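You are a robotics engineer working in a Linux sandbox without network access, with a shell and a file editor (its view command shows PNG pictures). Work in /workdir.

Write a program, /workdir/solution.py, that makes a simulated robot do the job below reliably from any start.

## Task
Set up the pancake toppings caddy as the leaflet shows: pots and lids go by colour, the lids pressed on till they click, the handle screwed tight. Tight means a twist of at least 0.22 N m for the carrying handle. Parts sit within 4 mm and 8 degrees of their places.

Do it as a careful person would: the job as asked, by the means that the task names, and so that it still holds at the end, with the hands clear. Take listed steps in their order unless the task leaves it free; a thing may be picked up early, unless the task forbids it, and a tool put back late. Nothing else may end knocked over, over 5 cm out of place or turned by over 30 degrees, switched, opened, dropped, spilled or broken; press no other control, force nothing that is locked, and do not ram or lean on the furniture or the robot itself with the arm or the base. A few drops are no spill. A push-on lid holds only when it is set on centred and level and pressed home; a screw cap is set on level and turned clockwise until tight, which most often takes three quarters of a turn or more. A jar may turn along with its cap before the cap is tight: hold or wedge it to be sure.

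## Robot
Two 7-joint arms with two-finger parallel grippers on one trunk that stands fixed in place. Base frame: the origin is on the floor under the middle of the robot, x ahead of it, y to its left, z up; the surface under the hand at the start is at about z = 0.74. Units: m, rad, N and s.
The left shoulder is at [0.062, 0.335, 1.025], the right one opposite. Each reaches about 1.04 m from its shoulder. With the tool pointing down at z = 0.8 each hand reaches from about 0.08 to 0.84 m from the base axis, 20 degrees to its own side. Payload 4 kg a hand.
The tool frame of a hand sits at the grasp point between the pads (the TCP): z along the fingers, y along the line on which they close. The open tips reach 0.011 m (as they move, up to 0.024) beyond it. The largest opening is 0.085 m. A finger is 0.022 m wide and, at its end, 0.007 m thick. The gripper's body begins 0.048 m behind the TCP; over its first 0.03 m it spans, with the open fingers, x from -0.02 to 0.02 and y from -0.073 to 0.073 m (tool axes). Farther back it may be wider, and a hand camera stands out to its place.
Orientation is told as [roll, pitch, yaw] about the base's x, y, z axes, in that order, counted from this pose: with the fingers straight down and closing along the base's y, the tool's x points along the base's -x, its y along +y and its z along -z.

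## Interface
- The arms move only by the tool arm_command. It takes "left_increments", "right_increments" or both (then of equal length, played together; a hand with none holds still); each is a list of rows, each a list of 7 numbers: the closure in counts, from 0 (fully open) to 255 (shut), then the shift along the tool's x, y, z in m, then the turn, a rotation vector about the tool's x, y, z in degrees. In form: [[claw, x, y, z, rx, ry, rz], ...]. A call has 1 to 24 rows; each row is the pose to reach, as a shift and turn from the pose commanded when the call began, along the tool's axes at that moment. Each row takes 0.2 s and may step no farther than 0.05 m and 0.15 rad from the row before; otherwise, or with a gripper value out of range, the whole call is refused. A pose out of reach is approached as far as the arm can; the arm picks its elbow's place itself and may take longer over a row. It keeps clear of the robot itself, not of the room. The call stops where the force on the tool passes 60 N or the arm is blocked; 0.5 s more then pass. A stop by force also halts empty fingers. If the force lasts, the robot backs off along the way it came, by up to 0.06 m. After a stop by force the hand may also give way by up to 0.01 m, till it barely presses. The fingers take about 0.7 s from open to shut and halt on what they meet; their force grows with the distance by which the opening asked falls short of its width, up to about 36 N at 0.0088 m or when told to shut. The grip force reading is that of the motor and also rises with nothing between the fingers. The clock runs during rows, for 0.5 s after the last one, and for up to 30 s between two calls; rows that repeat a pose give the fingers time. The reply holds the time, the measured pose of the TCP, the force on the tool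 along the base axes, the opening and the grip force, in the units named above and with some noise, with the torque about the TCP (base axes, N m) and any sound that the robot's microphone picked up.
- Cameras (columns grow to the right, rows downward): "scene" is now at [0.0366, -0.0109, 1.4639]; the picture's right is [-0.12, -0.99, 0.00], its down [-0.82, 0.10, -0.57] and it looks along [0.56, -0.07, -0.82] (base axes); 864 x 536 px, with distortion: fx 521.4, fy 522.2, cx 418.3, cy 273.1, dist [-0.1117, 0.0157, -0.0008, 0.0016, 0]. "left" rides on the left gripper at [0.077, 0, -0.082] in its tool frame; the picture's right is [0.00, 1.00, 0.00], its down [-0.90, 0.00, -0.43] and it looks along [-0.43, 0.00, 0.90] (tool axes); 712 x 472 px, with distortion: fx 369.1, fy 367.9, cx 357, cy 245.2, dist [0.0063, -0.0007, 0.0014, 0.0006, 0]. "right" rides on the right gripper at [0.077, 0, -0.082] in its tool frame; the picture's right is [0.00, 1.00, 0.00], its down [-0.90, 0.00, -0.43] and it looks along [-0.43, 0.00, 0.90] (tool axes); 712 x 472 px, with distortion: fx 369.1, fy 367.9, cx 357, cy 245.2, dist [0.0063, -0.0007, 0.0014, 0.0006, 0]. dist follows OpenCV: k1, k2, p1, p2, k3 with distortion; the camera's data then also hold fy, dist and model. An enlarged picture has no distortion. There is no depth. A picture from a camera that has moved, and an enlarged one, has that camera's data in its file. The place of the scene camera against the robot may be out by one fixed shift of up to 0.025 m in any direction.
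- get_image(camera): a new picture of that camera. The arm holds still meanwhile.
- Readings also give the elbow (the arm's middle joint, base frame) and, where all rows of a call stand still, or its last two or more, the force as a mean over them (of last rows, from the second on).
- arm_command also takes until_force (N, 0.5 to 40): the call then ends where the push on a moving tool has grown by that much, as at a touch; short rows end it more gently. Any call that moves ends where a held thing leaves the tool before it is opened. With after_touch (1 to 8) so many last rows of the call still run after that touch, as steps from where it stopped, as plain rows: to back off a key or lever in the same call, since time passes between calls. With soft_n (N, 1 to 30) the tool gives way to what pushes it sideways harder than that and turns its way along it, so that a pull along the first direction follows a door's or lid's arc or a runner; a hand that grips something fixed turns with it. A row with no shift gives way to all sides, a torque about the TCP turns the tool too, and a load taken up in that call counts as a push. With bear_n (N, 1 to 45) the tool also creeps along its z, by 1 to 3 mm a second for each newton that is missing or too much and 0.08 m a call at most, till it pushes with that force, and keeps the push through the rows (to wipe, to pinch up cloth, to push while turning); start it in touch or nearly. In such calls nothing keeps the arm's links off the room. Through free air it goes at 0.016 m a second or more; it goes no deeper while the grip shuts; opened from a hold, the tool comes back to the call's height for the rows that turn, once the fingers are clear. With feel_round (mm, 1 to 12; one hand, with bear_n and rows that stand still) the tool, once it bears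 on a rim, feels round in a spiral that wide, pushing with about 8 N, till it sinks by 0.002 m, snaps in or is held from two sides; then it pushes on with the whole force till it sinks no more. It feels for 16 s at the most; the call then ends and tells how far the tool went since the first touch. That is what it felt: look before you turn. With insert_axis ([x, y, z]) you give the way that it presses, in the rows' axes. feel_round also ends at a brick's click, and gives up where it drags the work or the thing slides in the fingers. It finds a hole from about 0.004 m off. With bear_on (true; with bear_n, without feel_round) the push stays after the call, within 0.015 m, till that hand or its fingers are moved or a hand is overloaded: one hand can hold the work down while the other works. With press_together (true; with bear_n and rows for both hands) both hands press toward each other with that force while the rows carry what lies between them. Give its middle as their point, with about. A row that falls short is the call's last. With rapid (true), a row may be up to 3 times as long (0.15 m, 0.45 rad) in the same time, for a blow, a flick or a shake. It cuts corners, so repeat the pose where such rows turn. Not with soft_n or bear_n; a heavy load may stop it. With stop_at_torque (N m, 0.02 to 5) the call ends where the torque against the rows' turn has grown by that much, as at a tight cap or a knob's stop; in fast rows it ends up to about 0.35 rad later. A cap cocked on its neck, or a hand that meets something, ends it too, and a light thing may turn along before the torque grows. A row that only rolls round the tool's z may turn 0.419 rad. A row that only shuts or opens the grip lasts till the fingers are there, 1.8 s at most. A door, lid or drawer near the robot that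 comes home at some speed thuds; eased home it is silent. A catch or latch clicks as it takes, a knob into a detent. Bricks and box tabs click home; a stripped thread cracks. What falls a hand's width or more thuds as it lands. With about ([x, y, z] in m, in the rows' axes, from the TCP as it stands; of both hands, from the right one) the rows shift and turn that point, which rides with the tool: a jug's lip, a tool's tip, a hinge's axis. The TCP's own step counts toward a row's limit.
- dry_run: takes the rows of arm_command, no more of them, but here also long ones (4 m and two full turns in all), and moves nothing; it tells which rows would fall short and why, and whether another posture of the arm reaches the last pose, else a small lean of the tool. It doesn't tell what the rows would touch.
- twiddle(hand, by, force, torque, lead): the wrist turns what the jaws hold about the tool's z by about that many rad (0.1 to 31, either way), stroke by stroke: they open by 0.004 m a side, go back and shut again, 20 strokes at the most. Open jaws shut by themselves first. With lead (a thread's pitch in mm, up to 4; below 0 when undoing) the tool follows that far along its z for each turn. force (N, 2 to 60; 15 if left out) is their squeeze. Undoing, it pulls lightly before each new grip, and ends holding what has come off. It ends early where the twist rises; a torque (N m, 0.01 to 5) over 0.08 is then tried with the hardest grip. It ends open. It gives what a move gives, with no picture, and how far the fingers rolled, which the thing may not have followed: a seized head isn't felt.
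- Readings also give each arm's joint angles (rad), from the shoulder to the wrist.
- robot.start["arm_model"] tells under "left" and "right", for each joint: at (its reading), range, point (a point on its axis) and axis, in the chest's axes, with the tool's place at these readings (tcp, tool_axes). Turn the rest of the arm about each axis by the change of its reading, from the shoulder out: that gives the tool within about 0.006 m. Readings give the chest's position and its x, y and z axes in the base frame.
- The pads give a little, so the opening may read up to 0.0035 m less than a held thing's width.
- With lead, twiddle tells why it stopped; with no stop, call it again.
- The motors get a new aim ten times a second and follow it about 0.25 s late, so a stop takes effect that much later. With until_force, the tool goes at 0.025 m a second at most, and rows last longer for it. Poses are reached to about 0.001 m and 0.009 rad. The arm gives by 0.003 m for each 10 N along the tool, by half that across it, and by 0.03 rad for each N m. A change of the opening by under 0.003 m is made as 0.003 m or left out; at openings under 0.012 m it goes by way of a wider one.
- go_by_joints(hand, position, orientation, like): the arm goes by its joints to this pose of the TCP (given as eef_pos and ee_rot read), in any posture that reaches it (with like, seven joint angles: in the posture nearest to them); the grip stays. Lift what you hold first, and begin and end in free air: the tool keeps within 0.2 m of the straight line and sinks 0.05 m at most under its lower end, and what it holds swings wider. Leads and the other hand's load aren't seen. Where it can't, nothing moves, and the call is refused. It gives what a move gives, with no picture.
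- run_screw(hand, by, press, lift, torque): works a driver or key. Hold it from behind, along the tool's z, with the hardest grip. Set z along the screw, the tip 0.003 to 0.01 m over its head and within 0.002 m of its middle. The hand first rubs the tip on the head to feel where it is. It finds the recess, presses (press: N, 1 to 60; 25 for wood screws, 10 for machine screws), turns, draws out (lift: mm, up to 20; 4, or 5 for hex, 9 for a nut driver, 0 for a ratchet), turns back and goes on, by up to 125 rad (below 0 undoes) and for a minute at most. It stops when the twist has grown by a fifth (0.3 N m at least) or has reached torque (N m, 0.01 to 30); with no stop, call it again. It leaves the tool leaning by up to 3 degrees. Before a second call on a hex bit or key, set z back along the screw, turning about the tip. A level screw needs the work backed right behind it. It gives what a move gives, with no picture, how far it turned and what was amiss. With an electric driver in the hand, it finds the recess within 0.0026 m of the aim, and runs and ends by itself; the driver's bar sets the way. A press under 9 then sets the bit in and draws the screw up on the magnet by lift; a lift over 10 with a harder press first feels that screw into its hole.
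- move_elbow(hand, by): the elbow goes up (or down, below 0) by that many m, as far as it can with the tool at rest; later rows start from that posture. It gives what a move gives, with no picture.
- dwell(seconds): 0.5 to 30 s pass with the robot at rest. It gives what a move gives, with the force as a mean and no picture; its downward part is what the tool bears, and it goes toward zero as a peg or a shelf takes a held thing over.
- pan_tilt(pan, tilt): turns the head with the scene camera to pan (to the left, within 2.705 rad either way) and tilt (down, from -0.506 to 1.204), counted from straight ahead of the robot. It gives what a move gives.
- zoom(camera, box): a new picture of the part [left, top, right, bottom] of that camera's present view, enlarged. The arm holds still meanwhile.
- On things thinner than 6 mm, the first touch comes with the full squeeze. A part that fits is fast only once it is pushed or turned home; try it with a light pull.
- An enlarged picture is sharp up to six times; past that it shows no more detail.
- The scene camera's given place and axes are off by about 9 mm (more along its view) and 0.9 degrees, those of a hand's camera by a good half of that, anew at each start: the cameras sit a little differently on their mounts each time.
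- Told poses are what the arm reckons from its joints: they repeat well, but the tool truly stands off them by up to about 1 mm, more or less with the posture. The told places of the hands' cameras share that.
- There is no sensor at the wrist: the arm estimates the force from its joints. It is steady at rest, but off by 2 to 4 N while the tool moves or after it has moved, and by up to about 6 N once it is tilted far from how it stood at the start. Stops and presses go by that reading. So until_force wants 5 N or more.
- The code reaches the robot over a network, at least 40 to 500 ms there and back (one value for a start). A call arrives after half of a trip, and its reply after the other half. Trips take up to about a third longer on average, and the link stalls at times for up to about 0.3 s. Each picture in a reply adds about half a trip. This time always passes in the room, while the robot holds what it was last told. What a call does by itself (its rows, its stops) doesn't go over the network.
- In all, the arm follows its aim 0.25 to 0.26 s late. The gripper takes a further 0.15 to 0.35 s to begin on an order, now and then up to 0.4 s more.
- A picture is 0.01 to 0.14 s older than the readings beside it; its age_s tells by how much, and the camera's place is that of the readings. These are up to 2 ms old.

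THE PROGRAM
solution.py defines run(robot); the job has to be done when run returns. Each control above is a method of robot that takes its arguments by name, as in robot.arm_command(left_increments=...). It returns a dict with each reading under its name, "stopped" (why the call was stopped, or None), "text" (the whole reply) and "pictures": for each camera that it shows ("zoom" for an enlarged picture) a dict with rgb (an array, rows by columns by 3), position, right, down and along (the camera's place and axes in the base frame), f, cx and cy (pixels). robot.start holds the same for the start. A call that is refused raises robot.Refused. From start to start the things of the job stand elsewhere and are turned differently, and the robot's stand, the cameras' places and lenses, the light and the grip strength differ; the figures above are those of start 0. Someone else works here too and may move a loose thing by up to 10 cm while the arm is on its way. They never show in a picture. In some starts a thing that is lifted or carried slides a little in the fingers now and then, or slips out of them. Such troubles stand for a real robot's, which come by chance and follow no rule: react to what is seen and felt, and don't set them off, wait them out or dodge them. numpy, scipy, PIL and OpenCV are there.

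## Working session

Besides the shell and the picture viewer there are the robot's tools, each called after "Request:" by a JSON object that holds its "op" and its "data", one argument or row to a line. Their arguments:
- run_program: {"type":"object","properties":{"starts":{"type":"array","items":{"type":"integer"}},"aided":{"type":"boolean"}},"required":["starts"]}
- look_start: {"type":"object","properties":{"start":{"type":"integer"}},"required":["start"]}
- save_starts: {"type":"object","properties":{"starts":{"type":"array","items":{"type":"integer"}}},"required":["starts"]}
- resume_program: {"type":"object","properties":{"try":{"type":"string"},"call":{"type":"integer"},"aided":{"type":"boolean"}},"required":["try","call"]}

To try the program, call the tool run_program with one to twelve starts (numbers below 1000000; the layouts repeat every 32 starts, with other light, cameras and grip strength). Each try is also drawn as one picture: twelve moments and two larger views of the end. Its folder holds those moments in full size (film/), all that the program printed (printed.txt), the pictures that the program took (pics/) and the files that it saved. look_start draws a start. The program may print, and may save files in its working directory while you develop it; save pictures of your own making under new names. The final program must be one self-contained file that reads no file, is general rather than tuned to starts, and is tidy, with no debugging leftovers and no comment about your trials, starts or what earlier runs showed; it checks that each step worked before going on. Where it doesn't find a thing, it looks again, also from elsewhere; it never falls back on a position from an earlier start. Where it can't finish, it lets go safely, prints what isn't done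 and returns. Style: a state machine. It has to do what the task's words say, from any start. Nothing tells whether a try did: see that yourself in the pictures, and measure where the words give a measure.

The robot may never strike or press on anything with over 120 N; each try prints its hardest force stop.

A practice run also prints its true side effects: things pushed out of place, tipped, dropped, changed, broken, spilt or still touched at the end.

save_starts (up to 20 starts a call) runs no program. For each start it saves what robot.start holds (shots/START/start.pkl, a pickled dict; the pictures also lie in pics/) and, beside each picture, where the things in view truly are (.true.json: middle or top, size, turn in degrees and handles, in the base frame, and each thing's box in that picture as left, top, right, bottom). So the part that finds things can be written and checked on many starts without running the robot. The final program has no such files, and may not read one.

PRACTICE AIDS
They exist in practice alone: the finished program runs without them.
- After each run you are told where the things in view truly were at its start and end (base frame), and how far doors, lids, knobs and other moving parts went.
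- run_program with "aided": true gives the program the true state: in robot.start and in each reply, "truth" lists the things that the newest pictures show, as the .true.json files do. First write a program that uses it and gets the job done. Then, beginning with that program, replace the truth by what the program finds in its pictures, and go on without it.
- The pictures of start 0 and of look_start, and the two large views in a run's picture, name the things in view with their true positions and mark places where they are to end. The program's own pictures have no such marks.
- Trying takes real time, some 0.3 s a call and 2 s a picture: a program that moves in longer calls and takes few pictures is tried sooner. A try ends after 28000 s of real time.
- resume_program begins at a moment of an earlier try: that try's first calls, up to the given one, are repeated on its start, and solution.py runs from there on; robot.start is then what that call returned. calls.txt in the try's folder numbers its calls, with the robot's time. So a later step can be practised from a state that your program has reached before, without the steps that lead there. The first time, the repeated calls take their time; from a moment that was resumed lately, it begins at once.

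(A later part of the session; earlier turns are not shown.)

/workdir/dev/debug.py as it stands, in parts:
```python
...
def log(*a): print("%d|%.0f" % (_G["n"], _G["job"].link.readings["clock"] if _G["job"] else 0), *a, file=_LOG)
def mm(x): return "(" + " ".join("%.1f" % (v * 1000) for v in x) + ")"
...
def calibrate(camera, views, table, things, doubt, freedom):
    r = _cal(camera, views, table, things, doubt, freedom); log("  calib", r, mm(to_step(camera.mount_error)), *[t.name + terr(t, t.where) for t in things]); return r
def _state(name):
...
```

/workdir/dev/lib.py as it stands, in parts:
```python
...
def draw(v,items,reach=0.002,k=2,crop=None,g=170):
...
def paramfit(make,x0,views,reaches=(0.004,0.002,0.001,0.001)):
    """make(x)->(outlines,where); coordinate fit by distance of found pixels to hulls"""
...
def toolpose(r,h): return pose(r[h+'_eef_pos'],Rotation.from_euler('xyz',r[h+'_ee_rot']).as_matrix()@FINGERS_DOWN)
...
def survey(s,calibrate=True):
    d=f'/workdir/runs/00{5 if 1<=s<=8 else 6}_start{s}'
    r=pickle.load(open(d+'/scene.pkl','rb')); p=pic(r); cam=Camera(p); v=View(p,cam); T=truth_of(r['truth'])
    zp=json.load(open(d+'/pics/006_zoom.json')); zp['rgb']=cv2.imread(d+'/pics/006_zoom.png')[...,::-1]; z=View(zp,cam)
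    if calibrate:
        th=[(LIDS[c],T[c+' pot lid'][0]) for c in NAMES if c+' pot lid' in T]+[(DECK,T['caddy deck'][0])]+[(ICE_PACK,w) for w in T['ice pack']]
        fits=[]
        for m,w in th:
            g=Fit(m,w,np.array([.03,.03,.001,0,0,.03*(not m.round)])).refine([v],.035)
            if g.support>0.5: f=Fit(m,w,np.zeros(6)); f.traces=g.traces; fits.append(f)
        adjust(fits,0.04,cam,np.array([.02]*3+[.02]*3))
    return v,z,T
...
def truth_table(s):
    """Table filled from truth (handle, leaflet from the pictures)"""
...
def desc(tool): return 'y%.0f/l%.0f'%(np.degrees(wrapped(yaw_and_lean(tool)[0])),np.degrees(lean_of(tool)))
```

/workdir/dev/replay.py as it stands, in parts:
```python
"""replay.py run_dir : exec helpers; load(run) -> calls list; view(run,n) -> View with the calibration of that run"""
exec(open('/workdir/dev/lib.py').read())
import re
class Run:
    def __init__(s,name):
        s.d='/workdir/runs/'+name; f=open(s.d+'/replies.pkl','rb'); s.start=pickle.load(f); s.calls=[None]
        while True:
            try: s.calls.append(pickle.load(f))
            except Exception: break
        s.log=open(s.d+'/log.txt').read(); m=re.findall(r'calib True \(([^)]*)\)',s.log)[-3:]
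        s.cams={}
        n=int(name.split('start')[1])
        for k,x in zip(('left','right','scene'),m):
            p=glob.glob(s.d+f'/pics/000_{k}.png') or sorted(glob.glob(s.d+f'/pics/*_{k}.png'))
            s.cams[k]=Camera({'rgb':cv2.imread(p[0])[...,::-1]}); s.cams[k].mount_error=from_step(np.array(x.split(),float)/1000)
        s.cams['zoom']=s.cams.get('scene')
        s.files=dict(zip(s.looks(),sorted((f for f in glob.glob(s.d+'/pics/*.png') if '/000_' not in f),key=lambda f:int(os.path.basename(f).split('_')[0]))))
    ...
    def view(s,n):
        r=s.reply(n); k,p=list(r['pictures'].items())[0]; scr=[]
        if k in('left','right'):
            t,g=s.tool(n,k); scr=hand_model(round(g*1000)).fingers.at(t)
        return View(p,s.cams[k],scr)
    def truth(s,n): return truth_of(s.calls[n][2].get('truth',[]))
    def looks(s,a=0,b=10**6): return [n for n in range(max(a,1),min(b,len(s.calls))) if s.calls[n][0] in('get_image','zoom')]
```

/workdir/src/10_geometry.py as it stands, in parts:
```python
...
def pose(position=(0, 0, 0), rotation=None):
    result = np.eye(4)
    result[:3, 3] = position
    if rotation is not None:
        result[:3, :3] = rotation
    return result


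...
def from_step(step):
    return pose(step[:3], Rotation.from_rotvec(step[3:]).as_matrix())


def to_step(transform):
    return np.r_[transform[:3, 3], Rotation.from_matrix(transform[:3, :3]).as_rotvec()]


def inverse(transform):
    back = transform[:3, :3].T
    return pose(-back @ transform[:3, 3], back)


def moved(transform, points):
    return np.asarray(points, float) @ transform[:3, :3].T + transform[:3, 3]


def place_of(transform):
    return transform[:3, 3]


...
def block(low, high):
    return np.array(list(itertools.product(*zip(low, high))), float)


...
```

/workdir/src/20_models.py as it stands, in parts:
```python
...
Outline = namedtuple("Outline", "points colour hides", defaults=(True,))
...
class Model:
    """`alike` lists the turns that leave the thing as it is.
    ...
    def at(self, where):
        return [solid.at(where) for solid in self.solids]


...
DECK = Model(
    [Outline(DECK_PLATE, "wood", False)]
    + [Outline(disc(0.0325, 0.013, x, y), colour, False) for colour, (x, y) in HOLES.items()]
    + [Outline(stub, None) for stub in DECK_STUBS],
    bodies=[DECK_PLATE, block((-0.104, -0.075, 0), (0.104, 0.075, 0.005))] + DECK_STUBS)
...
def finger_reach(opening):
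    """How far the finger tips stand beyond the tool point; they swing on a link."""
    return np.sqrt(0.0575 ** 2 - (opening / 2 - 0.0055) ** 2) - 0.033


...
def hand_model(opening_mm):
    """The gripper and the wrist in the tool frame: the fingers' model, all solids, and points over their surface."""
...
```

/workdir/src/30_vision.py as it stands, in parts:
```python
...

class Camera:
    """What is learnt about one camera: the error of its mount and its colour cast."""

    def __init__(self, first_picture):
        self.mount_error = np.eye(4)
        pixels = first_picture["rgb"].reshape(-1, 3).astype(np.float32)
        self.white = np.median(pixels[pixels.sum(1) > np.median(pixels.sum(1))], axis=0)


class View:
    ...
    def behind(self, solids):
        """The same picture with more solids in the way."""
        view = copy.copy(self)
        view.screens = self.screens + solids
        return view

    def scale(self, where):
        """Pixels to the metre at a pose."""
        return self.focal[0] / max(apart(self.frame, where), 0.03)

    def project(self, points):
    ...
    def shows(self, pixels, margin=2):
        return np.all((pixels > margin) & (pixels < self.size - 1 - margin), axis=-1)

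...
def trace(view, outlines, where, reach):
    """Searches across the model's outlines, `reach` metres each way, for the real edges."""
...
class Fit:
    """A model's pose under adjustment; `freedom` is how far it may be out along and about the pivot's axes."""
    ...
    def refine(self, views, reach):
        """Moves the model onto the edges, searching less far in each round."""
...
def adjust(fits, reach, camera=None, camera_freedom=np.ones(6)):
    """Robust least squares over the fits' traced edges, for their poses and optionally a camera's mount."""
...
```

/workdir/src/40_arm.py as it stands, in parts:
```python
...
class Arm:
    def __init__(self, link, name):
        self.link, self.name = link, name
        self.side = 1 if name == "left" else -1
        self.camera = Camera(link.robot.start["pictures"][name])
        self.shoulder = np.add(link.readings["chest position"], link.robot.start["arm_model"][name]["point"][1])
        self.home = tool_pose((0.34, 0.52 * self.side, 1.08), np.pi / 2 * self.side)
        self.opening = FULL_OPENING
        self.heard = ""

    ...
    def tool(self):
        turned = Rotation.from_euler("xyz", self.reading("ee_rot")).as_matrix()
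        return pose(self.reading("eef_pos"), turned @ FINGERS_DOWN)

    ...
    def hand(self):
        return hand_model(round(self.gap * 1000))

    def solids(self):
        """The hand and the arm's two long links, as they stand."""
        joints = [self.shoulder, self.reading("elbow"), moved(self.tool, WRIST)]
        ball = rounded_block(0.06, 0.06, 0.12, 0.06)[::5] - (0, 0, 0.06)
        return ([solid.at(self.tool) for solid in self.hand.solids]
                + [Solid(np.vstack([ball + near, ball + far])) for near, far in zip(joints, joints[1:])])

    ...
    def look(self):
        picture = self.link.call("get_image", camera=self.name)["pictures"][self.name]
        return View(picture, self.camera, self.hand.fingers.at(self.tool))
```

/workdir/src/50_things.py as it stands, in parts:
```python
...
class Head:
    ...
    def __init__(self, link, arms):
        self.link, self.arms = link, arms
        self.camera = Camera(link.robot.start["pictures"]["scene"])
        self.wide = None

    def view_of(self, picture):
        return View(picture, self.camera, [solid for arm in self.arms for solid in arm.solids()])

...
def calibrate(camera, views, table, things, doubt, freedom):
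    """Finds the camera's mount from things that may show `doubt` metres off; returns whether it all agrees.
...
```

```bash
cd /workdir && cat > dev/cal.py <<'E'
exec(open('/workdir/dev/replay.py').read())
STARTS=[1,3,4,5,9,10,14,15]
def load(s):
    R=Run(f'013_start{s}')
    for k in('left','right','scene'): R.cams[k]=Camera({'rgb':cv2.imread(R.d+f'/pics/000_{k}.png')[...,::-1]})
    R.cams['zoom']=R.cams['scene']
    R.sets={m[0]:[R.view(n) for n in R.looks(int(m[1]),int(m[2]))] for m in re.findall(r'SET (\w+) (\d+) (\d+)',R.log)}
    R.table=truth_table(s)[0]
    return R
def copy_places(t): return {th:th.place for th in t.things}
def restore(t,p):
    for th in t.things: th.place=p[th]
def polish(camera,views,table,things,rounds=(0.003,0.0015,0.001),z=0.0005):
    fits=[Fit(th.model,th.where,np.array([.02,.02,z,0,0,.1])) for th in things]
    for reach in rounds:
        for th,f in zip(things,fits):
            f.traces=[(v,trace(v.behind(table.solids(th)),f.outlines,f.frame,reach)) for v in views if v.shows(v.project(th.middle),-60)]
            f.traces=[(v,e) for v,e in f.traces if e.found.sum()>10]
        adjust(fits,reach,camera,np.array([0.01]*3+[0.015]*3))
    return fits
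def err_at(a,b):
    """mm error of working points (camera frame), along the plane across the tool axis, between two mounts"""
    P=np.array([(0,0,.13),(0,0,.2),(.08,0,.2),(-.08,0,.2),(0,-.07,.2),(0,.06,.2)])
    return np.linalg.norm(moved(a,P)-moved(b,P),axis=1).mean()*1000
E
cat > dev/t23.py <<'E'
exec(open('/workdir/dev/cal.py').read())
out={}
for s in STARTS:
    R=load(s); t=R.table; P=copy_places(t)
    print(s,{k:len(v) for k,v in R.sets.items()},'TROUBLE' in R.log)
    for h in('left','right'):
        H=h[0].upper(); cam=R.cams[h]; restore(t,P)
        ok=calibrate(cam,R.sets[H+'deck'],t,[t.deck],0.06,0.04); m1=cam.mount_error.copy()
        f=polish(cam,R.sets[H+'deck'],t,[t.deck]); m2=cam.mount_error.copy()
        allv=[v for k in R.sets if k[0]==H for v in R.sets[k]]
        th=[t.deck]+t.parts[:2]+t.parts[4:12]
        fits=polish(cam,allv,t,th,(0.004,0.003,0.0015,0.001)); m3=cam.mount_error.copy(); out[s,h]=m3
        print(' ',H,ok,*[np.round(to_step(m)*1000,1) for m in(m1,m2,m3)],'err %.1f %.1f'%(err_at(m1,m3),err_at(m2,m3)), 'deck',np.round((fits[0].where-P[t.deck].where)[:3,3]*1000,1))
pickle.dump(out,open('/workdir/dev/mounts.pkl','wb'))
E
time python3 dev/t23.py
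```

```text
1 {'Ldeck': 7, 'Lcool': 4, 'Rdeck': 7, 'Rcool': 4, 'Rlids': 7, 'head': 16} False
  L True [ 0.3  2.9  1.6 -3.   4.   1.9] [ 0.3  3.   1.6 -2.8  4.1  1.6] [ 0.7  3.3  1.7 -1.4  2.4  4.4] err 0.2 0.3 deck [-1.2 -0.2 -0. ]
  R True [ 2.2 -3.7 11.8 -5.2  0.1  4.4] [ 2.4 -4.  12.1 -5.7 -1.   5.1] [ 1.6 -3.8 11.8 -5.7  2.3  1.2] err 0.3 0.6 deck [ 0.5 -0.6 -1.1]
3 {'Ldeck': 7, 'Lcool': 4, 'Rdeck': 7, 'Rcool': 4, 'Rlids': 7, 'head': 16} False
  L True [-1.1 -0.2 -8.3  3.   3.1 -0.9] [-1.5  0.4 -8.6  4.8  4.9 -7.3] [-0.9  0.4 -8.6  4.9  2.1 -0.6] err 0.4 0.4 deck [-0.9 -1.5 -0.1]
  R True [ 2.7 -2.7 -6.  -1.6  1.2 -1. ] [ 2.6 -2.8 -6.  -1.5  1.4 -1.6] [ 2.7 -2.7 -6.  -1.4  1.1 -2.9] err 0.1 0.1 deck [ 0.5  0.2 -1.2]
4 {'Ldeck': 7, 'Lcool': 4, 'Rdeck': 7, 'Rcool': 4, 'Rlids': 7, 'head': 16} False
  L True [ -4.9  -0.1  -6.2   0.8 -12.8 -15. ] [ -4.9   0.   -6.3   1.2 -12.4 -18. ] [ -4.5   0.1  -6.4   1.6 -13.9 -17.5] err 0.3 0.2 deck [-1.2  0.9 -0.1]
  R False [0. 0. 0. 0. 0. 0.] [-5.9  4.  -9.7 -5.7  3.1 -4. ] [-6.1  3.7 -9.3 -5.6  3.9 -5. ] err 11.7 0.5 deck [-0.4 -0.6 -0.9]
5 {'Ldeck': 7, 'Lcool': 4, 'Rdeck': 7, 'Rcool': 4, 'Rlids': 7, 'head': 16} False
  L True [ -0.5   0.6  -5.8 -10.6   3.5  13.8] [ -0.8   0.6  -6.  -10.6   4.5  13.1] [ -0.9   0.2  -5.4 -11.    5.4   8.2] err 0.6 0.7 deck [-0.   1.4 -0.7]
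  R False [ -1.9  -0.  -10.    4.5  10.2  -4.5] [ 0.  -1.5 -9.5  4.7  6.4 -4.4] [ 0.3 -2.  -9.4  3.3  5.  -1. ] err 2.2 0.3 deck [-0.1 -0.6 -0.8]
9 {'Ldeck': 7, 'Lcool': 4, 'Rdeck': 3, 'Rcool': 4, 'Rlids': 7, 'head': 16} True
  L True [-4.  -3.6  1.1 -1.7 -3.   3.4] [-4.  -3.6  1.1 -1.7 -3.4  4.6] [-3.6 -3.3  1.4 -0.2 -4.9  8. ] err 0.4 0.4 deck [-0.2  1.3 -0.2]
  R False [ 2.9  1.  -2.9 -0.6  0.6 14.3] [ 3.4  1.1 -3.  -0.5 -1.  16.8] [ 2.9  1.1 -2.5 -0.1  0.7 12.6] err 0.5 0.6 deck [ 0.9  0.2 -0.2]
10 {'Ldeck': 7, 'Lcool': 4, 'Rdeck': 3, 'Rcool': 4, 'Rlids': 7, 'head': 16} True
  L True [  0.4  -1.9   5.3  -0.  -11.    4.7] [  0.5  -1.9   5.3   0.1 -11.6   6.3] [  0.4  -1.7   5.7   1.  -10.5   1.8] err 0.4 0.4 deck [-0.6  1.2 -0.4]
  R False [-1.8  3.8  3.   0.6  2.5  3.7] [-1.7  3.8  3.   0.6  2.3  4.1] [-0.8  2.9  3.5 -1.3 -0.4  4.7] err 0.8 0.8 deck [ 0.6  0.2 -0.4]
14 {'Ldeck': 7, 'Lcool': 4, 'Rdeck': 7, 'Rcool': 4, 'Rlids': 7, 'head': 16} False
  L True [-0.5 -6.4 -5.3 -8.   8.9  1.5] [-0.5 -6.4 -5.3 -7.9  9.   1.6] [-0.1 -6.7 -4.9 -8.1  7.4  6.4] err 0.5 0.6 deck [-0.5 -1.4 -0.6]
  R True [ 1.3  2.4  6.1 -0.2  0.6 -6.2] [ 1.3  2.3  6.2 -0.2  0.6 -5.8] [ 1.9  3.   5.6  1.2 -1.9 -3.2] err 0.7 0.8 deck [ 0.5 -0.7 -1.4]
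15 {'Ldeck': 7, 'Lcool': 4, 'Rdeck': 3, 'Rcool': 4, 'Rlids': 7, 'head': 16} True
  L False [ -0.4  -1.8   8.    0.  -15.2  -0.8] [ -1.2  -2.4   8.   -2.5 -13.3  -3.5] [ -1.4  -2.4   8.2  -2.2 -12.6  -4.6] err 0.6 0.2 deck [-1.  -0.9 -0.1]
  R False [ 2.5 -1.6 -2.8  2.2 -1.8 -4.4] [ 2.4 -1.7 -2.9  1.9 -1.4 -5.3] [ 2.4 -2.  -1.9  1.8 -2.1 -7.4] err 1.0 1.0 deck [ 0.4  0.5 -0.6]
real	0m58.350s
user	1m19.240s
sys	0m0.907s
```

```bash
cd /workdir && sed -i 's/R.looks(int(m\[1\]),int(m\[2\]))/R.looks(int(m[1])+(m[0]!="head"),int(m[2]))/' dev/cal.py && python3 dev/t23.py | cut -c1-30,100-220 >/dev/null; cat > dev/t24.py <<'E'
exec(open('/workdir/dev/cal.py').read())
M=pickle.load(open('/workdir/dev/mounts.pkl','rb')); ims=[]
for s in STARTS:
    R=load(s)
    for h in('left','right'):
        R.cams[h].mount_error=M[s,h]; res=[]
        ns=[n for n in R.looks() if h in R.calls[n][2]['pictures']]
        for n in ns:
            v=R.view(n); v.screens=[]; t,g=R.tool(n,h); m=hand_model(round(g*1000)).fingers
            fs=[]
            for half in (m.outlines[:3],m.outlines[3:]):
                f=Fit(Model(half),t,(0.003,0.003,0,0,0,0),t).refine([v],0.003); fs.append(np.r_[(inverse(t)@f.where)[:2,3]*1000,f.support])
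            res.append(np.r_[fs[0],fs[1],g*1000])
        print(s,h[0],np.round(np.median(res,0),2),np.round(np.std(res,0)[[0,1,3,4]],2))
        if len(ims)<2: ims.append(draw(v,[(m.outlines,t)],k=2,crop=20))
cv2.imwrite('/tmp/a.png',np.vstack([i[:330,:1400] for i in [np.pad(i,((0,330),(0,1400),(0,0))) for i in ims]]))
E
python3 dev/t24.py
```

```text
1 l [-1.55  0.87  0.76 -1.59 -0.86  0.75 85.2 ] [0.33 0.38 0.46 0.42]
1 r [-2.74  0.97  0.77 -1.94 -1.2   0.76 85.2 ] [0.62 0.66 1.2  0.79]
3 l [-1.75  1.6   0.75 -1.69 -0.26  0.79 85.1 ] [0.62 0.73 0.84 0.81]
3 r [-1.9   1.24  0.75 -1.86 -0.65  0.75 85.1 ] [1.16 0.84 1.16 0.6 ]
4 l [-1.18  1.15  0.74 -2.02 -0.17  0.75 85.1 ] [0.77 0.69 0.72 1.06]
4 r [-0.68  0.92  0.74 -2.95 -1.07  0.78 85.1 ] [0.77 0.33 1.02 0.51]
5 l [-1.59  1.04  0.76 -1.51 -0.4   0.74 85.1 ] [0.63 0.48 0.46 1.01]
5 r [-2.38  0.43  0.75 -2.4  -0.93  0.75 85.1 ] [1.26 0.7  1.54 0.8 ]
9 l [-1.15  1.21  0.72 -2.02 -1.77  0.75 85.2 ] [1.14 0.66 0.95 1.13]
9 r [-2.68  1.4   0.78 -1.17 -0.82  0.73 85.2 ] [1.26 0.63 0.97 0.53]
10 l [-1.24  0.89  0.71 -1.38 -0.72  0.73 85.1 ] [0.7  0.59 0.92 1.16]
10 r [-1.02  1.13  0.75 -2.25 -0.38  0.72 85.1 ] [0.94 0.63 1.05 0.57]
14 l [-1.41  0.86  0.75 -2.46 -0.35  0.73 85.3 ] [1.15 0.7  1.94 0.78]
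14 r [-1.81  0.79  0.78 -1.54 -0.7   0.76 85.3 ] [1.26 0.86 1.13 0.77]
15 l [-1.1   1.5   0.69 -1.5  -0.    0.7  85.2 ] [0.5  0.36 0.45 0.4 ]
15 r [-2.61  1.54  0.76 -2.24 -0.48  0.75 85.2 ] [0.87 0.4  1.21 0.6 ]
```

View /tmp/a.png

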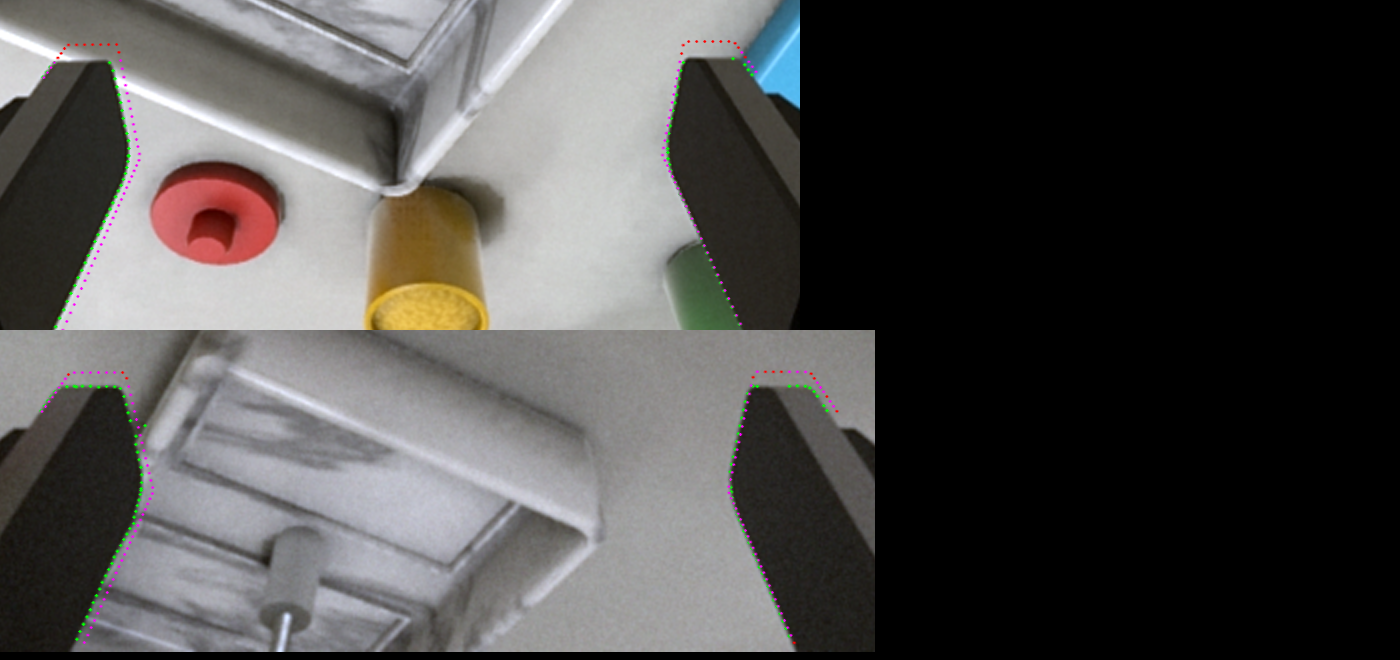

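```bash
cd /workdir && cat > dev/t25.py <<'E'
exec(open('/workdir/dev/cal.py').read())
R=load(1)
print(R.calls[R.looks()[1]][2].keys())
for h in('left',):
    ns=[n for n in R.looks() if h in R.calls[n][2]['pictures']]
    for n in ns:
        v=R.view(n); t,g=R.tool(n,h); c,k,r=R.calls[n-1]; tb,_=R.tool(n-2,h); row=np.array(k[h+'_increments'][-1]); goal=tb@from_step(np.r_[row[1:4],np.radians(row[4:])])
        print(n,np.round(to_step(inverse(t)@v.told)*1000,2),R.calls[n][2]['pictures'][h].get('age_s'),'miss',np.round(to_step(inverse(goal)@t)*1000,1))
E
python3 dev/t25.py
```

```text
dict_keys(['stopped', 'text', 'taken', 'truth', 'pictures'])
6 [  76.9     0.77  -81.81 -348.2  -352.09 1539.86] 0.028 miss [ 0.2  0.2  0.5 -1.9 -2.   2.2]
8 [  76.05   -0.37  -81.76 -347.57 -346.73 1543.  ] 0.025 miss [-0.1 -0.2 -0.2 -0.1 -2.  -1.6]
10 [  77.54   -0.44  -81.88 -353.5  -348.53 1544.22] 0.041 miss [ 0.   0.2  0.2 -0.1  0.  -2.2]
12 [  76.16   -0.56  -81.97 -348.94 -347.46 1540.83] 0.037 miss [ 0.5 -0.4  0.4 -5.8  3.   3.6]
14 [  76.05    0.48  -81.88 -346.16 -348.49 1540.83] 0.047 miss [ 0.5  0.6 -0.3 -2.2 -6.  -4.6]
16 [  76.77    0.56  -81.76 -347.56 -350.6  1540.07] 0.04 miss [-0.5 -0.7 -0.6  0.2  1.   4.3]
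18 [  76.84    0.78  -82.1  -348.14 -351.84 1540.88] 0.027 miss [ 0.2  0.3 -0.4 -2.2  3.  -4.8]
20 [  76.24    0.23  -81.87 -346.47 -348.62 1544.09] 0.04 miss [ 0.5  0.1 -0.5 -0.   3.  -0.4]
22 [  77.52   -0.8   -81.96 -351.87 -346.92 1541.96] 0.023 miss [ 0.2 -0.1  0.5  0.3 -1.   5.7]
```

```bash
cd /workdir && cat > dev/t25.py <<'E'
exec(open('/workdir/dev/cal.py').read())
R=Run('012_start6')
nom=None
for h in('right',):
    ns=[n for n in R.looks(70,215) if h in R.calls[n][2]['pictures']]
    for n in ns:
        p=R.calls[n][2]['pictures'][h]; told=pose(p['position'],Rotation.from_matrix(np.c_[p['right'],p['down'],p['along']]).as_matrix())
        t,g=R.tool(n,h); c,k,r=R.calls[n-1]
        if c!='arm_command': continue
        a=np.arcsin(0.43); nom=pose((.077,0,-.082),np.array([[0,1,0],[-np.cos(a),0,-np.sin(a)],[-np.sin(a),0,np.cos(a)]]).T)
        tb,_=R.tool(n-2,h); rows=np.array(k[h+'_increments']); row=rows[-1]; goal=tb@from_step(np.r_[row[1:4],np.radians(row[4:])])
        last=rows[-1]-(rows[-2] if len(rows)>1 else 0)
        print(n,np.round(to_step(inverse(t)@told@inverse(nom))*1000,1),'miss',np.round(to_step(inverse(goal)@t)*1000,1),'last',np.round(last[1:4]*1000),np.round(last[4:]))
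print(p['position'],p['right'],R.calls[n-1][2]['right_eef_pos'],R.calls[n-1][2]['right_ee_rot'])
E
python3 dev/t25.py
```

```text
75 [ 0.3 -0.8  1.2 -0.2  0.9  0.5] miss [ 0.3  0.7 -0.2  1.8  3.  -4.1] last [0. 0. 0.] [-0. -0.  0.]
77 [-0.2 -0.2  0.9 -1.2 -0.7 -2.9] miss [-0.4  1.   0.2  0.4 -1.   7.5] last [-0.  0.  0.] [-0.  0.  0.]
79 [-0.4 -0.   0.4 -0.1 -0.7 -1. ] miss [ 1.1  0.8  0.2  0.8  3.2 -3.1] last [-0. -0.  0.] [-0.  0.  0.]
86 [-0.4 -0.5  0.5  0.6 -1.6 -0.1] miss [-0.5  0.  -0.7 -1.5 -2.8  5.6] last [-0. -0. -1.] [-0.  0.  0.]
88 [-0.6 -0.6  0.6  0.8 -1.6 -0.7] miss [ 0.2 -0.  -0.   0.   0.   0. ] last [0. 0. 0.] [0. 0. 0.]
91 [-1.2 -0.5  0.7  2.5 -0.1 -0.2] miss [ 0.1  0.   0.2 -1.9  6.  -0.4] last [-2.  0.  8.] [ 0. -0. -0.]
93 [-0.7  0.2  1.1  0.8 -2.7 -1.9] miss [-0.3 -0.2 -0.7  1.1 -1.   3.3] last [ 0.  0. -0.] [ 0.  0. -0.]
95 [-0.4 -0.1  0.4  1.8 -0.7 -1.4] miss [-0.3  0.5  0.8  1.3  5.  -5. ] last [-0.  0.  0.] [ 0.  0. -0.]
104 [-0.4 -0.1  0.9  0.7 -0.6 -1.6] miss [ 0.5 -0.6 -0.6 -0.5 -0.   1.9] last [  7.   0. -27.] [0. 0. 0.]
140 [-0.8  0.2  0.7  1.  -0.2 -0.1] miss [-0.3 -0.2 -0.8  3.2  4.  -0.4] last [0. 0. 0.] [ 0. -0. -0.]
142 [-0.7 -0.2  0.9  0.9 -2.  -0. ] miss [ 0.5  0.4 -0.2 -1.2 -1.   3.4] last [-0. -0. -0.] [ 0. -0. -0.]
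144 [-0.5  0.3  0.9  1.  -2.4 -0.5] miss [-0.2 -0.2 -0.5  1.6 -3.7 -1.3] last [-0. -0.  0.] [ 0. -0.  0.]
151 [-0.6  0.1  0.7  1.9 -3.  -0.4] miss [-0.2  0.  -0.9  2.5  2.2 -4.7] last [ 0. -1. -1.] [ 0. -0. -0.]
153 [-0.7  0.1  0.7  0.1 -1.5 -0.2] miss [-0.  -0.2  0.2  2.  -2.   0. ] last [0. 0. 0.] [0. 0. 0.]
157 [ 0.7 -0.1  0.3 -1.   0.1 -0.3] miss [ 0.7  0.4  0.7  0.5 -1.3 -4.8] last [3. 0. 9.] [0. 0. 0.]
198 [-1.   0.3  0.9  0.2 -1.3 -0.4] miss [-0.4  0.3 -0.   2.  -2.   2.6] last [-0. -0.  0.] [-0. -0. -0.]
205 [-0.5  0.2  0.7  0.6 -2.9 -1.8] miss [-0.7 -0.5 -0.3  2.   4.   6.2] last [ 0. -1. -0.] [0. 0. 0.]
207 [-0.6  0.3  0.6 -0.4 -2.1 -1.9] miss [ 0.1 -0.2  0.2 -0.  -2.   0. ] last [0. 0. 0.] [0. 0. 0.]
210 [-0.5  0.1  0.7 -0.5 -1.8  0.4] miss [ 0.5 -0.4  0.5 -2.  -2.  -2.7] last [-0.  0.  9.] [0. 0. 0.]
212 [-0.6 -0.   0.9 -0.6 -1.7  0.4] miss [ 0.2  0.  -0.5 -2.  -2.   2.4] last [0. 0. 0.] [0. 0. 0.]
[ 0.6812 -0.0508  0.941 ] [ 0.1822 -0.9833  0.0005] [0.606, -0.0648, 0.86] [0.0, 0.0, -2.958]
```

```bash
cd /workdir && cat > dev/t26.py <<'E'
exec(open('/workdir/dev/cal.py').read())
M=pickle.load(open('/workdir/dev/mounts.pkl','rb'))
for s in STARTS[:5]:
    R=load(s); t=R.table; h='left'; cam=R.cams[h]
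    m=re.findall(r'SET Ldeck (\d+) (\d+)',R.log)[0]; ns=R.looks(int(m[0])+1,int(m[1]))
    rel=[inverse(R.tool(n,h)[0])@R.view(n).told for n in ns]; nom=rel[0]@from_step(np.mean([to_step(inverse(rel[0])@r) for r in rel],0))
    out=[]
    for mode in(0,1):
        cam.mount_error=M[s,h].copy(); vs=[R.view(n) for n in ns]
        if mode:
            for v,n in zip(vs,ns): v.told=R.tool(n,h)[0]@nom
        f=polish(cam,vs,t,[t.deck])[0]
        d=[to_step(inverse(f.where)@Fit(DECK,f.where,(.01,.01,.0001,0,0,.05)).refine([v],0.003).where) for v in vs]
        out.append(np.round(np.std(d,0)[[0,1,5]]*1000,2))
    print(s,*out,np.round(to_step(nom)*1000,1))
E
python3 dev/t26.py
```

```text
1 [0.1  0.07 0.39] [0.24 0.1  1.27] [  76.6    0.1  -81.8 -348.7 -349.  1541.5]
3 [0.05 0.07 0.33] [0.15 0.16 0.94] [  76.9    0.4  -81.9 -348.3 -349.2 1543.3]
4 [0.1  0.11 0.63] [0.07 0.17 1.  ] [  76.9    0.2  -81.8 -349.5 -348.6 1541.4]
5 [0.11 0.09 0.36] [0.16 0.17 0.72] [  76.6   -0.1  -81.9 -349.1 -348.5 1542.6]
9 [0.16 0.09 0.34] [0.18 0.16 0.93] [  76.8    0.1  -81.9 -348.9 -348.5 1542.2]
```

```bash
cd /workdir && cat > dev/t25.py <<'E'
exec(open('/workdir/dev/cal.py').read())
for name in ('012_start6','013_start1','013_start3'):
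  R=Run(name)
  for h in('left','right'):
    ns=[n for n in R.looks() if h in R.calls[n][2]['pictures']]; o=[]
    for n in ns:
        p=R.calls[n][2]['pictures'][h]; told=pose(p['position'],Rotation.from_matrix(np.c_[p['right'],p['down'],p['along']]).as_matrix())
        t,g=R.tool(n,h)
        a=np.arcsin(0.43); nom=pose((.077,0,-.082),np.array([[0,1,0],[-np.cos(a),0,-np.sin(a)],[-np.sin(a),0,np.cos(a)]]).T)
        t2=told@inverse(nom); o.append(np.r_[place_of(t2)-place_of(t),Rotation.from_matrix(t2[:3,:3]@t[:3,:3].T).as_rotvec()]*1000)
        if name=='013_start1' and h=='left': print('  ',n,np.round(place_of(t),2),desc(t),np.round(o[-1],1))
    p=R.start['pictures'][h]; t=toolpose(R.start,h)
    print(name,h,len(o),np.round(np.mean(o,0),1),np.round(np.std(o,0),1),'start',np.round(moved(inverse(t),p['position'])*1000,1))
E
python3 dev/t25.py
```

```text
012_start6 left 26 [ 0.2  0.7 -0.1 -0.7  1.4  0.8] [0.2 0.2 0.2 0.7 0.9 1. ] start [ 76.6   1.  -81.9]
012_start6 right 48 [-0.4 -0.4 -0.9 -0.9  1.4  1. ] [0.2 0.2 0.2 0.7 0.9 0.8] start [ 77.3  -0.1 -81. ]
   6 [0.47 0.31 0.99] y60/l3 [-0.4  0.6 -0.   0.3 -3.7  1.6]
   8 [0.54 0.36 0.97] y-180/l3 [-0.8  0.3 -0.3 -0.6 -1.8 -0.1]
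   10 [0.48 0.39 0.94] y-60/l3 [-0.4  0.1  0.1 -0.8 -4.6 -1.1]
   12 [0.52 0.39 0.94] y-120/l3 [-0.7 -0.5 -0.   0.1 -0.6  1.9]
   14 [0.51 0.34 0.92] y120/l3 [-0.8  0.5 -0.2 -0.3 -2.4  1.4]
   16 [0.5  0.34 0.92] y80/l3 [-0.4  0.4 -0.2  0.3 -2.6  1.8]
   18 [ 0.49 -0.01  0.94] y60/l3 [-0.4  0.6  0.3  0.3 -3.2  0.7]
   20 [0.52 0.01 0.93] y-180/l3 [-0.7 -0.  -0.2  0.9 -1.4 -1.7]
   22 [0.5  0.01 0.91] y-80/l3 [-0.5  0.3  0.  -0.6 -3.   1.3]
013_start1 left 9 [-0.6  0.3 -0.1 -0.  -2.6  0.7] [0.2 0.3 0.2 0.5 1.2 1.2] start [ 78.1   0.5 -82. ]
013_start1 right 15 [ 0.5 -0.2 -0.9 -0.4 -2.1  0.7] [0.2 0.2 0.2 0.6 0.8 0.9] start [ 75.9  -0.4 -81.1]
013_start3 left 9 [-0.5 -0.7 -0.3  0.4  0.4 -0.9] [0.4 0.2 0.3 0.8 0.6 0.8] start [ 77.4  -0.5 -81.8]
013_start3 right 15 [ 0.4  0.4 -1.1  0.   0.1 -1. ] [0.3 0.3 0.2 1.  0.7 1.1] start [ 76.4   0.  -80.9]
```

```bash
cd /workdir && python3 - <<'E'
p='src/30_vision.py'; s=open(p).read()
a=s.index('class Camera:'); b=s.index('    def scale(self, where):')
s=s[:a]+'''def told_frame(picture):
    axes = np.c_[picture["right"], picture["down"], picture["along"]]
    return pose(picture["position"], Rotation.from_matrix(axes).as_matrix())


class Camera:
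    """What is learnt about one camera: how it sits on its carrier, and its colour cast."""

    def __init__(self, first_picture, carrier):
        self.mount = inverse(carrier) @ told_frame(first_picture)
        pixels = first_picture["rgb"].reshape(-1, 3).astype(np.float32)
        self.white = np.median(pixels[pixels.sum(1) > np.median(pixels.sum(1))], axis=0)


class View:
    """One picture, with the pose of the camera's carrier and the solids that stand in the way of the view."""

    def __init__(self, picture, camera, carrier, screens):
        self.camera, self.carrier, self.screens = camera, carrier, screens
        self.focal = np.array([picture["f"], picture.get("fy", picture["f"])])
        self.centre = np.array([picture["cx"], picture["cy"]])
        self.distortion = np.array(picture.get("dist", np.zeros(5)), float)
        self.rgb = picture["rgb"].astype(np.float32) / camera.white
        self.size = np.array(self.rgb.shape[1::-1])

    @property
    def frame(self):
        return self.carrier @ self.camera.mount

    def behind(self, solids):
        """The same picture with more solids in the way."""
        view = copy.copy(self)
        view.screens = self.screens + solids
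        return view

    def of_carrier(self):
        """The same picture in the carrier's own frame."""
        view = copy.copy(self)
        view.carrier, view.screens = np.eye(4), []
        return view

'''+s[b:]
s=s.replace('camera.mount_error','camera.mount')
open(p,'w').write(s)
p='src/40_arm.py'; s=open(p).read()
s=s.replace('Camera(link.robot.start["pictures"][name])','Camera(link.robot.start["pictures"][name], self.tool)')
s=s.replace('View(picture, self.camera, self.hand.fingers.at(self.tool))','View(picture, self.camera, self.tool, self.hand.fingers.at(self.tool))')
open(p,'w').write(s)
p='src/50_things.py'; s=open(p).read()
s=s.replace('''        self.camera = Camera(link.robot.start["pictures"]["scene"])
''','''        picture = link.robot.start["pictures"]["scene"]
        self.camera = Camera(picture, told_frame(picture))
''')
s=s.replace('View(picture, self.camera, [solid for','View(picture, self.camera, told_frame(picture), [solid for')
open(p,'w').write(s)
p='dev/lib.py'; s=open(p).read()
s=s.replace("cam=Camera(p); v=View(p,cam);","cam=Camera(p,told_frame(p)); v=View(p,cam,told_frame(p),[]);").replace("z=View(zp,cam)","z=View(zp,cam,told_frame(zp),[])")
open(p,'w').write(s)
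p='dev/debug.py'; s=open(p).read()
s=s.replace('mm(to_step(camera.mount_error))','"[" + " ".join("%.2f" % (v * 1000) for v in to_step(camera.mount)) + "]"')
open(p,'w').write(s)
p='dev/replay.py'; s=open(p).read()
a=s.index("        s.log=open("); b=s.index("        s.cams['zoom']")
s=s[:a]+'''        s.log=open(s.d+'/log.txt').read(); m=re.findall(r'calib True \\[([^\\]]*)\\]',s.log)[-3:]
        s.cams={}
        for i,k in enumerate(('left','right','scene')):
            p=dict(s.start['pictures'][k],rgb=cv2.imread(s.d+f'/pics/000_{k}.png')[...,::-1])
            s.cams[k]=Camera(p,told_frame(p) if i==2 else toolpose(s.start,k))
            if len(m)==3: s.cams[k].mount=from_step(np.array(m[i].split(),float)/1000)
'''+s[b:]
s=s.replace("list(r['pictures'].items())[0]; scr=[]","list(r['pictures'].items())[0]; scr=[]; t=told_frame(p)").replace("return View(p,s.cams[k],scr)","return View(p,s.cams[k],t,scr)")
open(p,'w').write(s)
p='dev/cal.py'; s=open(p).read()
s=s.replace("""    for k in('left','right','scene'): R.cams[k]=Camera({'rgb':cv2.imread(R.d+f'/pics/000_{k}.png')[...,::-1]})
    R.cams['zoom']=R.cams['scene']
""","")
open(p,'w').write(s)
E
cat > dev/t23.py <<'E'
exec(open('/workdir/dev/cal.py').read())
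old=pickle.load(open('/workdir/dev/mounts.pkl','rb')); out={}
for s in STARTS:
    R=load(s); t=R.table; P=copy_places(t)
    for h in('left','right'):
        H=h[0].upper(); cam=R.cams[h]; restore(t,P); nom=cam.mount.copy(); cam.mount=nom@old[s,h]
        allv=[v for k in R.sets if k[0]==H for v in R.sets[k]]
        th=[t.deck]+t.parts[:2]+t.parts[4:12]
        fits=polish(cam,allv,t,th,(0.004,0.004,0.003,0.0015,0.001)); out[s,h]=cam.mount.copy()
        print(s,H,np.round(to_step(inverse(nom)@cam.mount)*1000,1),'deck',np.round((fits[0].where-P[t.deck].where)[:3,3]*1000,1))
pickle.dump(out,open('/workdir/dev/mounts2.pkl','wb'))
E
python3 dev/t23.py
cat > dev/t24.py <<'E'
exec(open('/workdir/dev/cal.py').read())
M=pickle.load(open('/workdir/dev/mounts2.pkl','rb')); V=[]
for s in STARTS:
    R=load(s)
    for h in('left','right'):
        R.cams[h].mount=M[s,h]
        V+=[(s,h,[v.of_carrier() for v in R.sets[h[0].upper()+('deck' if h=='left' else 'lids')][::2]])]
half=0.0426; tip=finger_reach(0.085)
def make(x):
    b=block((-0.011+x[0],half+x[1],tip-0.038),(0.011+x[2],half+0.0075+x[3],tip+x[4]))
    o=hand_model(85).fingers.outlines[1:3]
    f=[Outline(b,'black')]+o
    return f+[k._replace(points=k.points*(1,-1,1)) for k in f],np.eye(4)
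x=paramfit(make,[0,0.0005,-0.002,0,-0.001],[v for s,h,vs in V for v in vs],(0.003,0.0015)); print(x*1000)
ol,_=make(x)
for s,h,vs in V:
    f=Fit(Model(ol),np.eye(4),(0.003,0.003,0.003,0,0,0.02),np.eye(4)).refine(vs,0.002); print(s,h[0],np.round(to_step(f.where)[[0,1,2,5]]*1000,2),round(f.support,2))
ims=[draw(vs[0],[(ol,np.eye(4))],k=2,crop=20) for s,h,vs in V[:2]]
cv2.imwrite('/tmp/a.png',np.vstack([i[:330,:1400] for i in [np.pad(i,((0,330),(0,1400),(0,0))) for i in ims]]))
E
python3 dev/t24.py
```

```text
1 L [0.8 4.2 2.6 0.8 0.6 4.3] deck [-1.3 -0.3 -0. ]
1 R [ 2.3 -4.6 11.1 -4.9  2.2  1.2] deck [-0.3 -0.2 -0.6]
3 L [ 0.7  0.7 -8.   3.7 -1.2 -2.1] deck [-0.3 -0.7 -0.3]
3 R [ 2.5 -3.4 -6.7 -2.4  0.9 -2.6] deck [ 0.1  0.1 -0.5]
4 L [ -4.6   1.4  -6.1   1.9 -14.8 -15.8] deck [-0.1  0.6  0. ]
4 R [-5.9  4.1 -9.1 -4.5  4.9 -4.5] deck [-0.2 -0.2 -0.8]
5 L [ -2.1   0.2  -5.2 -11.2   6.7   7.2] deck [ 0.1  0.7 -0.5]
5 R [ 1.2 -1.7 -9.6  2.2  4.5  0.2] deck [ 0.2  0.3 -0.7]
9 L [-4.4 -1.8  1.3  2.9 -5.1  7.6] deck [ 0.3  0.4 -0.1]
9 R [ 3.2  1.  -2.7  1.1 -0.4 10.2] deck [ 0.5 -0.3 -0.6]
10 L [ -0.3  -2.    6.1  -2.6 -10.6   1.5] deck [-0.1  0.2 -0.4]
10 R [-0.8  2.6  3.6 -0.1  0.   4.2] deck [ 0.1  0.4 -0.4]
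14 L [ 0.7 -6.2 -4.6 -8.7  7.3  4.8] deck [ 0.2 -0.4 -0.7]
14 R [ 2.   2.8  4.9  0.4 -1.4 -3. ] deck [-0.2 -0.7 -0.3]
15 L [ -1.1  -2.6   8.4  -3.  -13.5  -5.9] deck [-0.6 -0.7 -0.3]
15 R [ 2.7 -2.3 -1.8  2.5 -3.6 -4.1] deck [-0.2  0.8 -0.3]
n 4372 mad mm 0.24418761223858265
[ 0.0873  0.1425 -2.544   0.9681 -0.4621]
1 l [-0.18  0.3  -0.59 -2.02] 0.82
1 r [ 0.02  0.04 -0.12  1.68] 0.93
3 l [-0.16  0.89 -0.25 -4.68] 0.89
3 r [ 0.08  0.14  0.41 -0.03] 0.87
4 l [-0.53  0.51 -0.76 -3.9 ] 0.91
4 r [-0.34 -0.01 -0.17 -2.19] 0.96
5 l [-0.09  0.52  0.37 -4.48] 0.9
5 r [-0.17  0.    0.63  0.32] 0.93
9 l [-0.25  0.08 -0.68  0.33] 0.87
9 r [-0.05  0.04  0.15 -1.45] 0.9
10 l [ 0.48  0.12  0.36 -0.47] 0.9
10 r [-0.1   0.32  0.41 -0.41] 0.97
14 l [0.17 0.13 0.33 0.13] 0.88
14 r [ 0.02  0.14  0.2  -0.86] 0.94
15 l [ 0.27  0.51 -0.7  -2.67] 0.87
15 r [-0.35  0.46  0.58  2.1 ] 0.95
```

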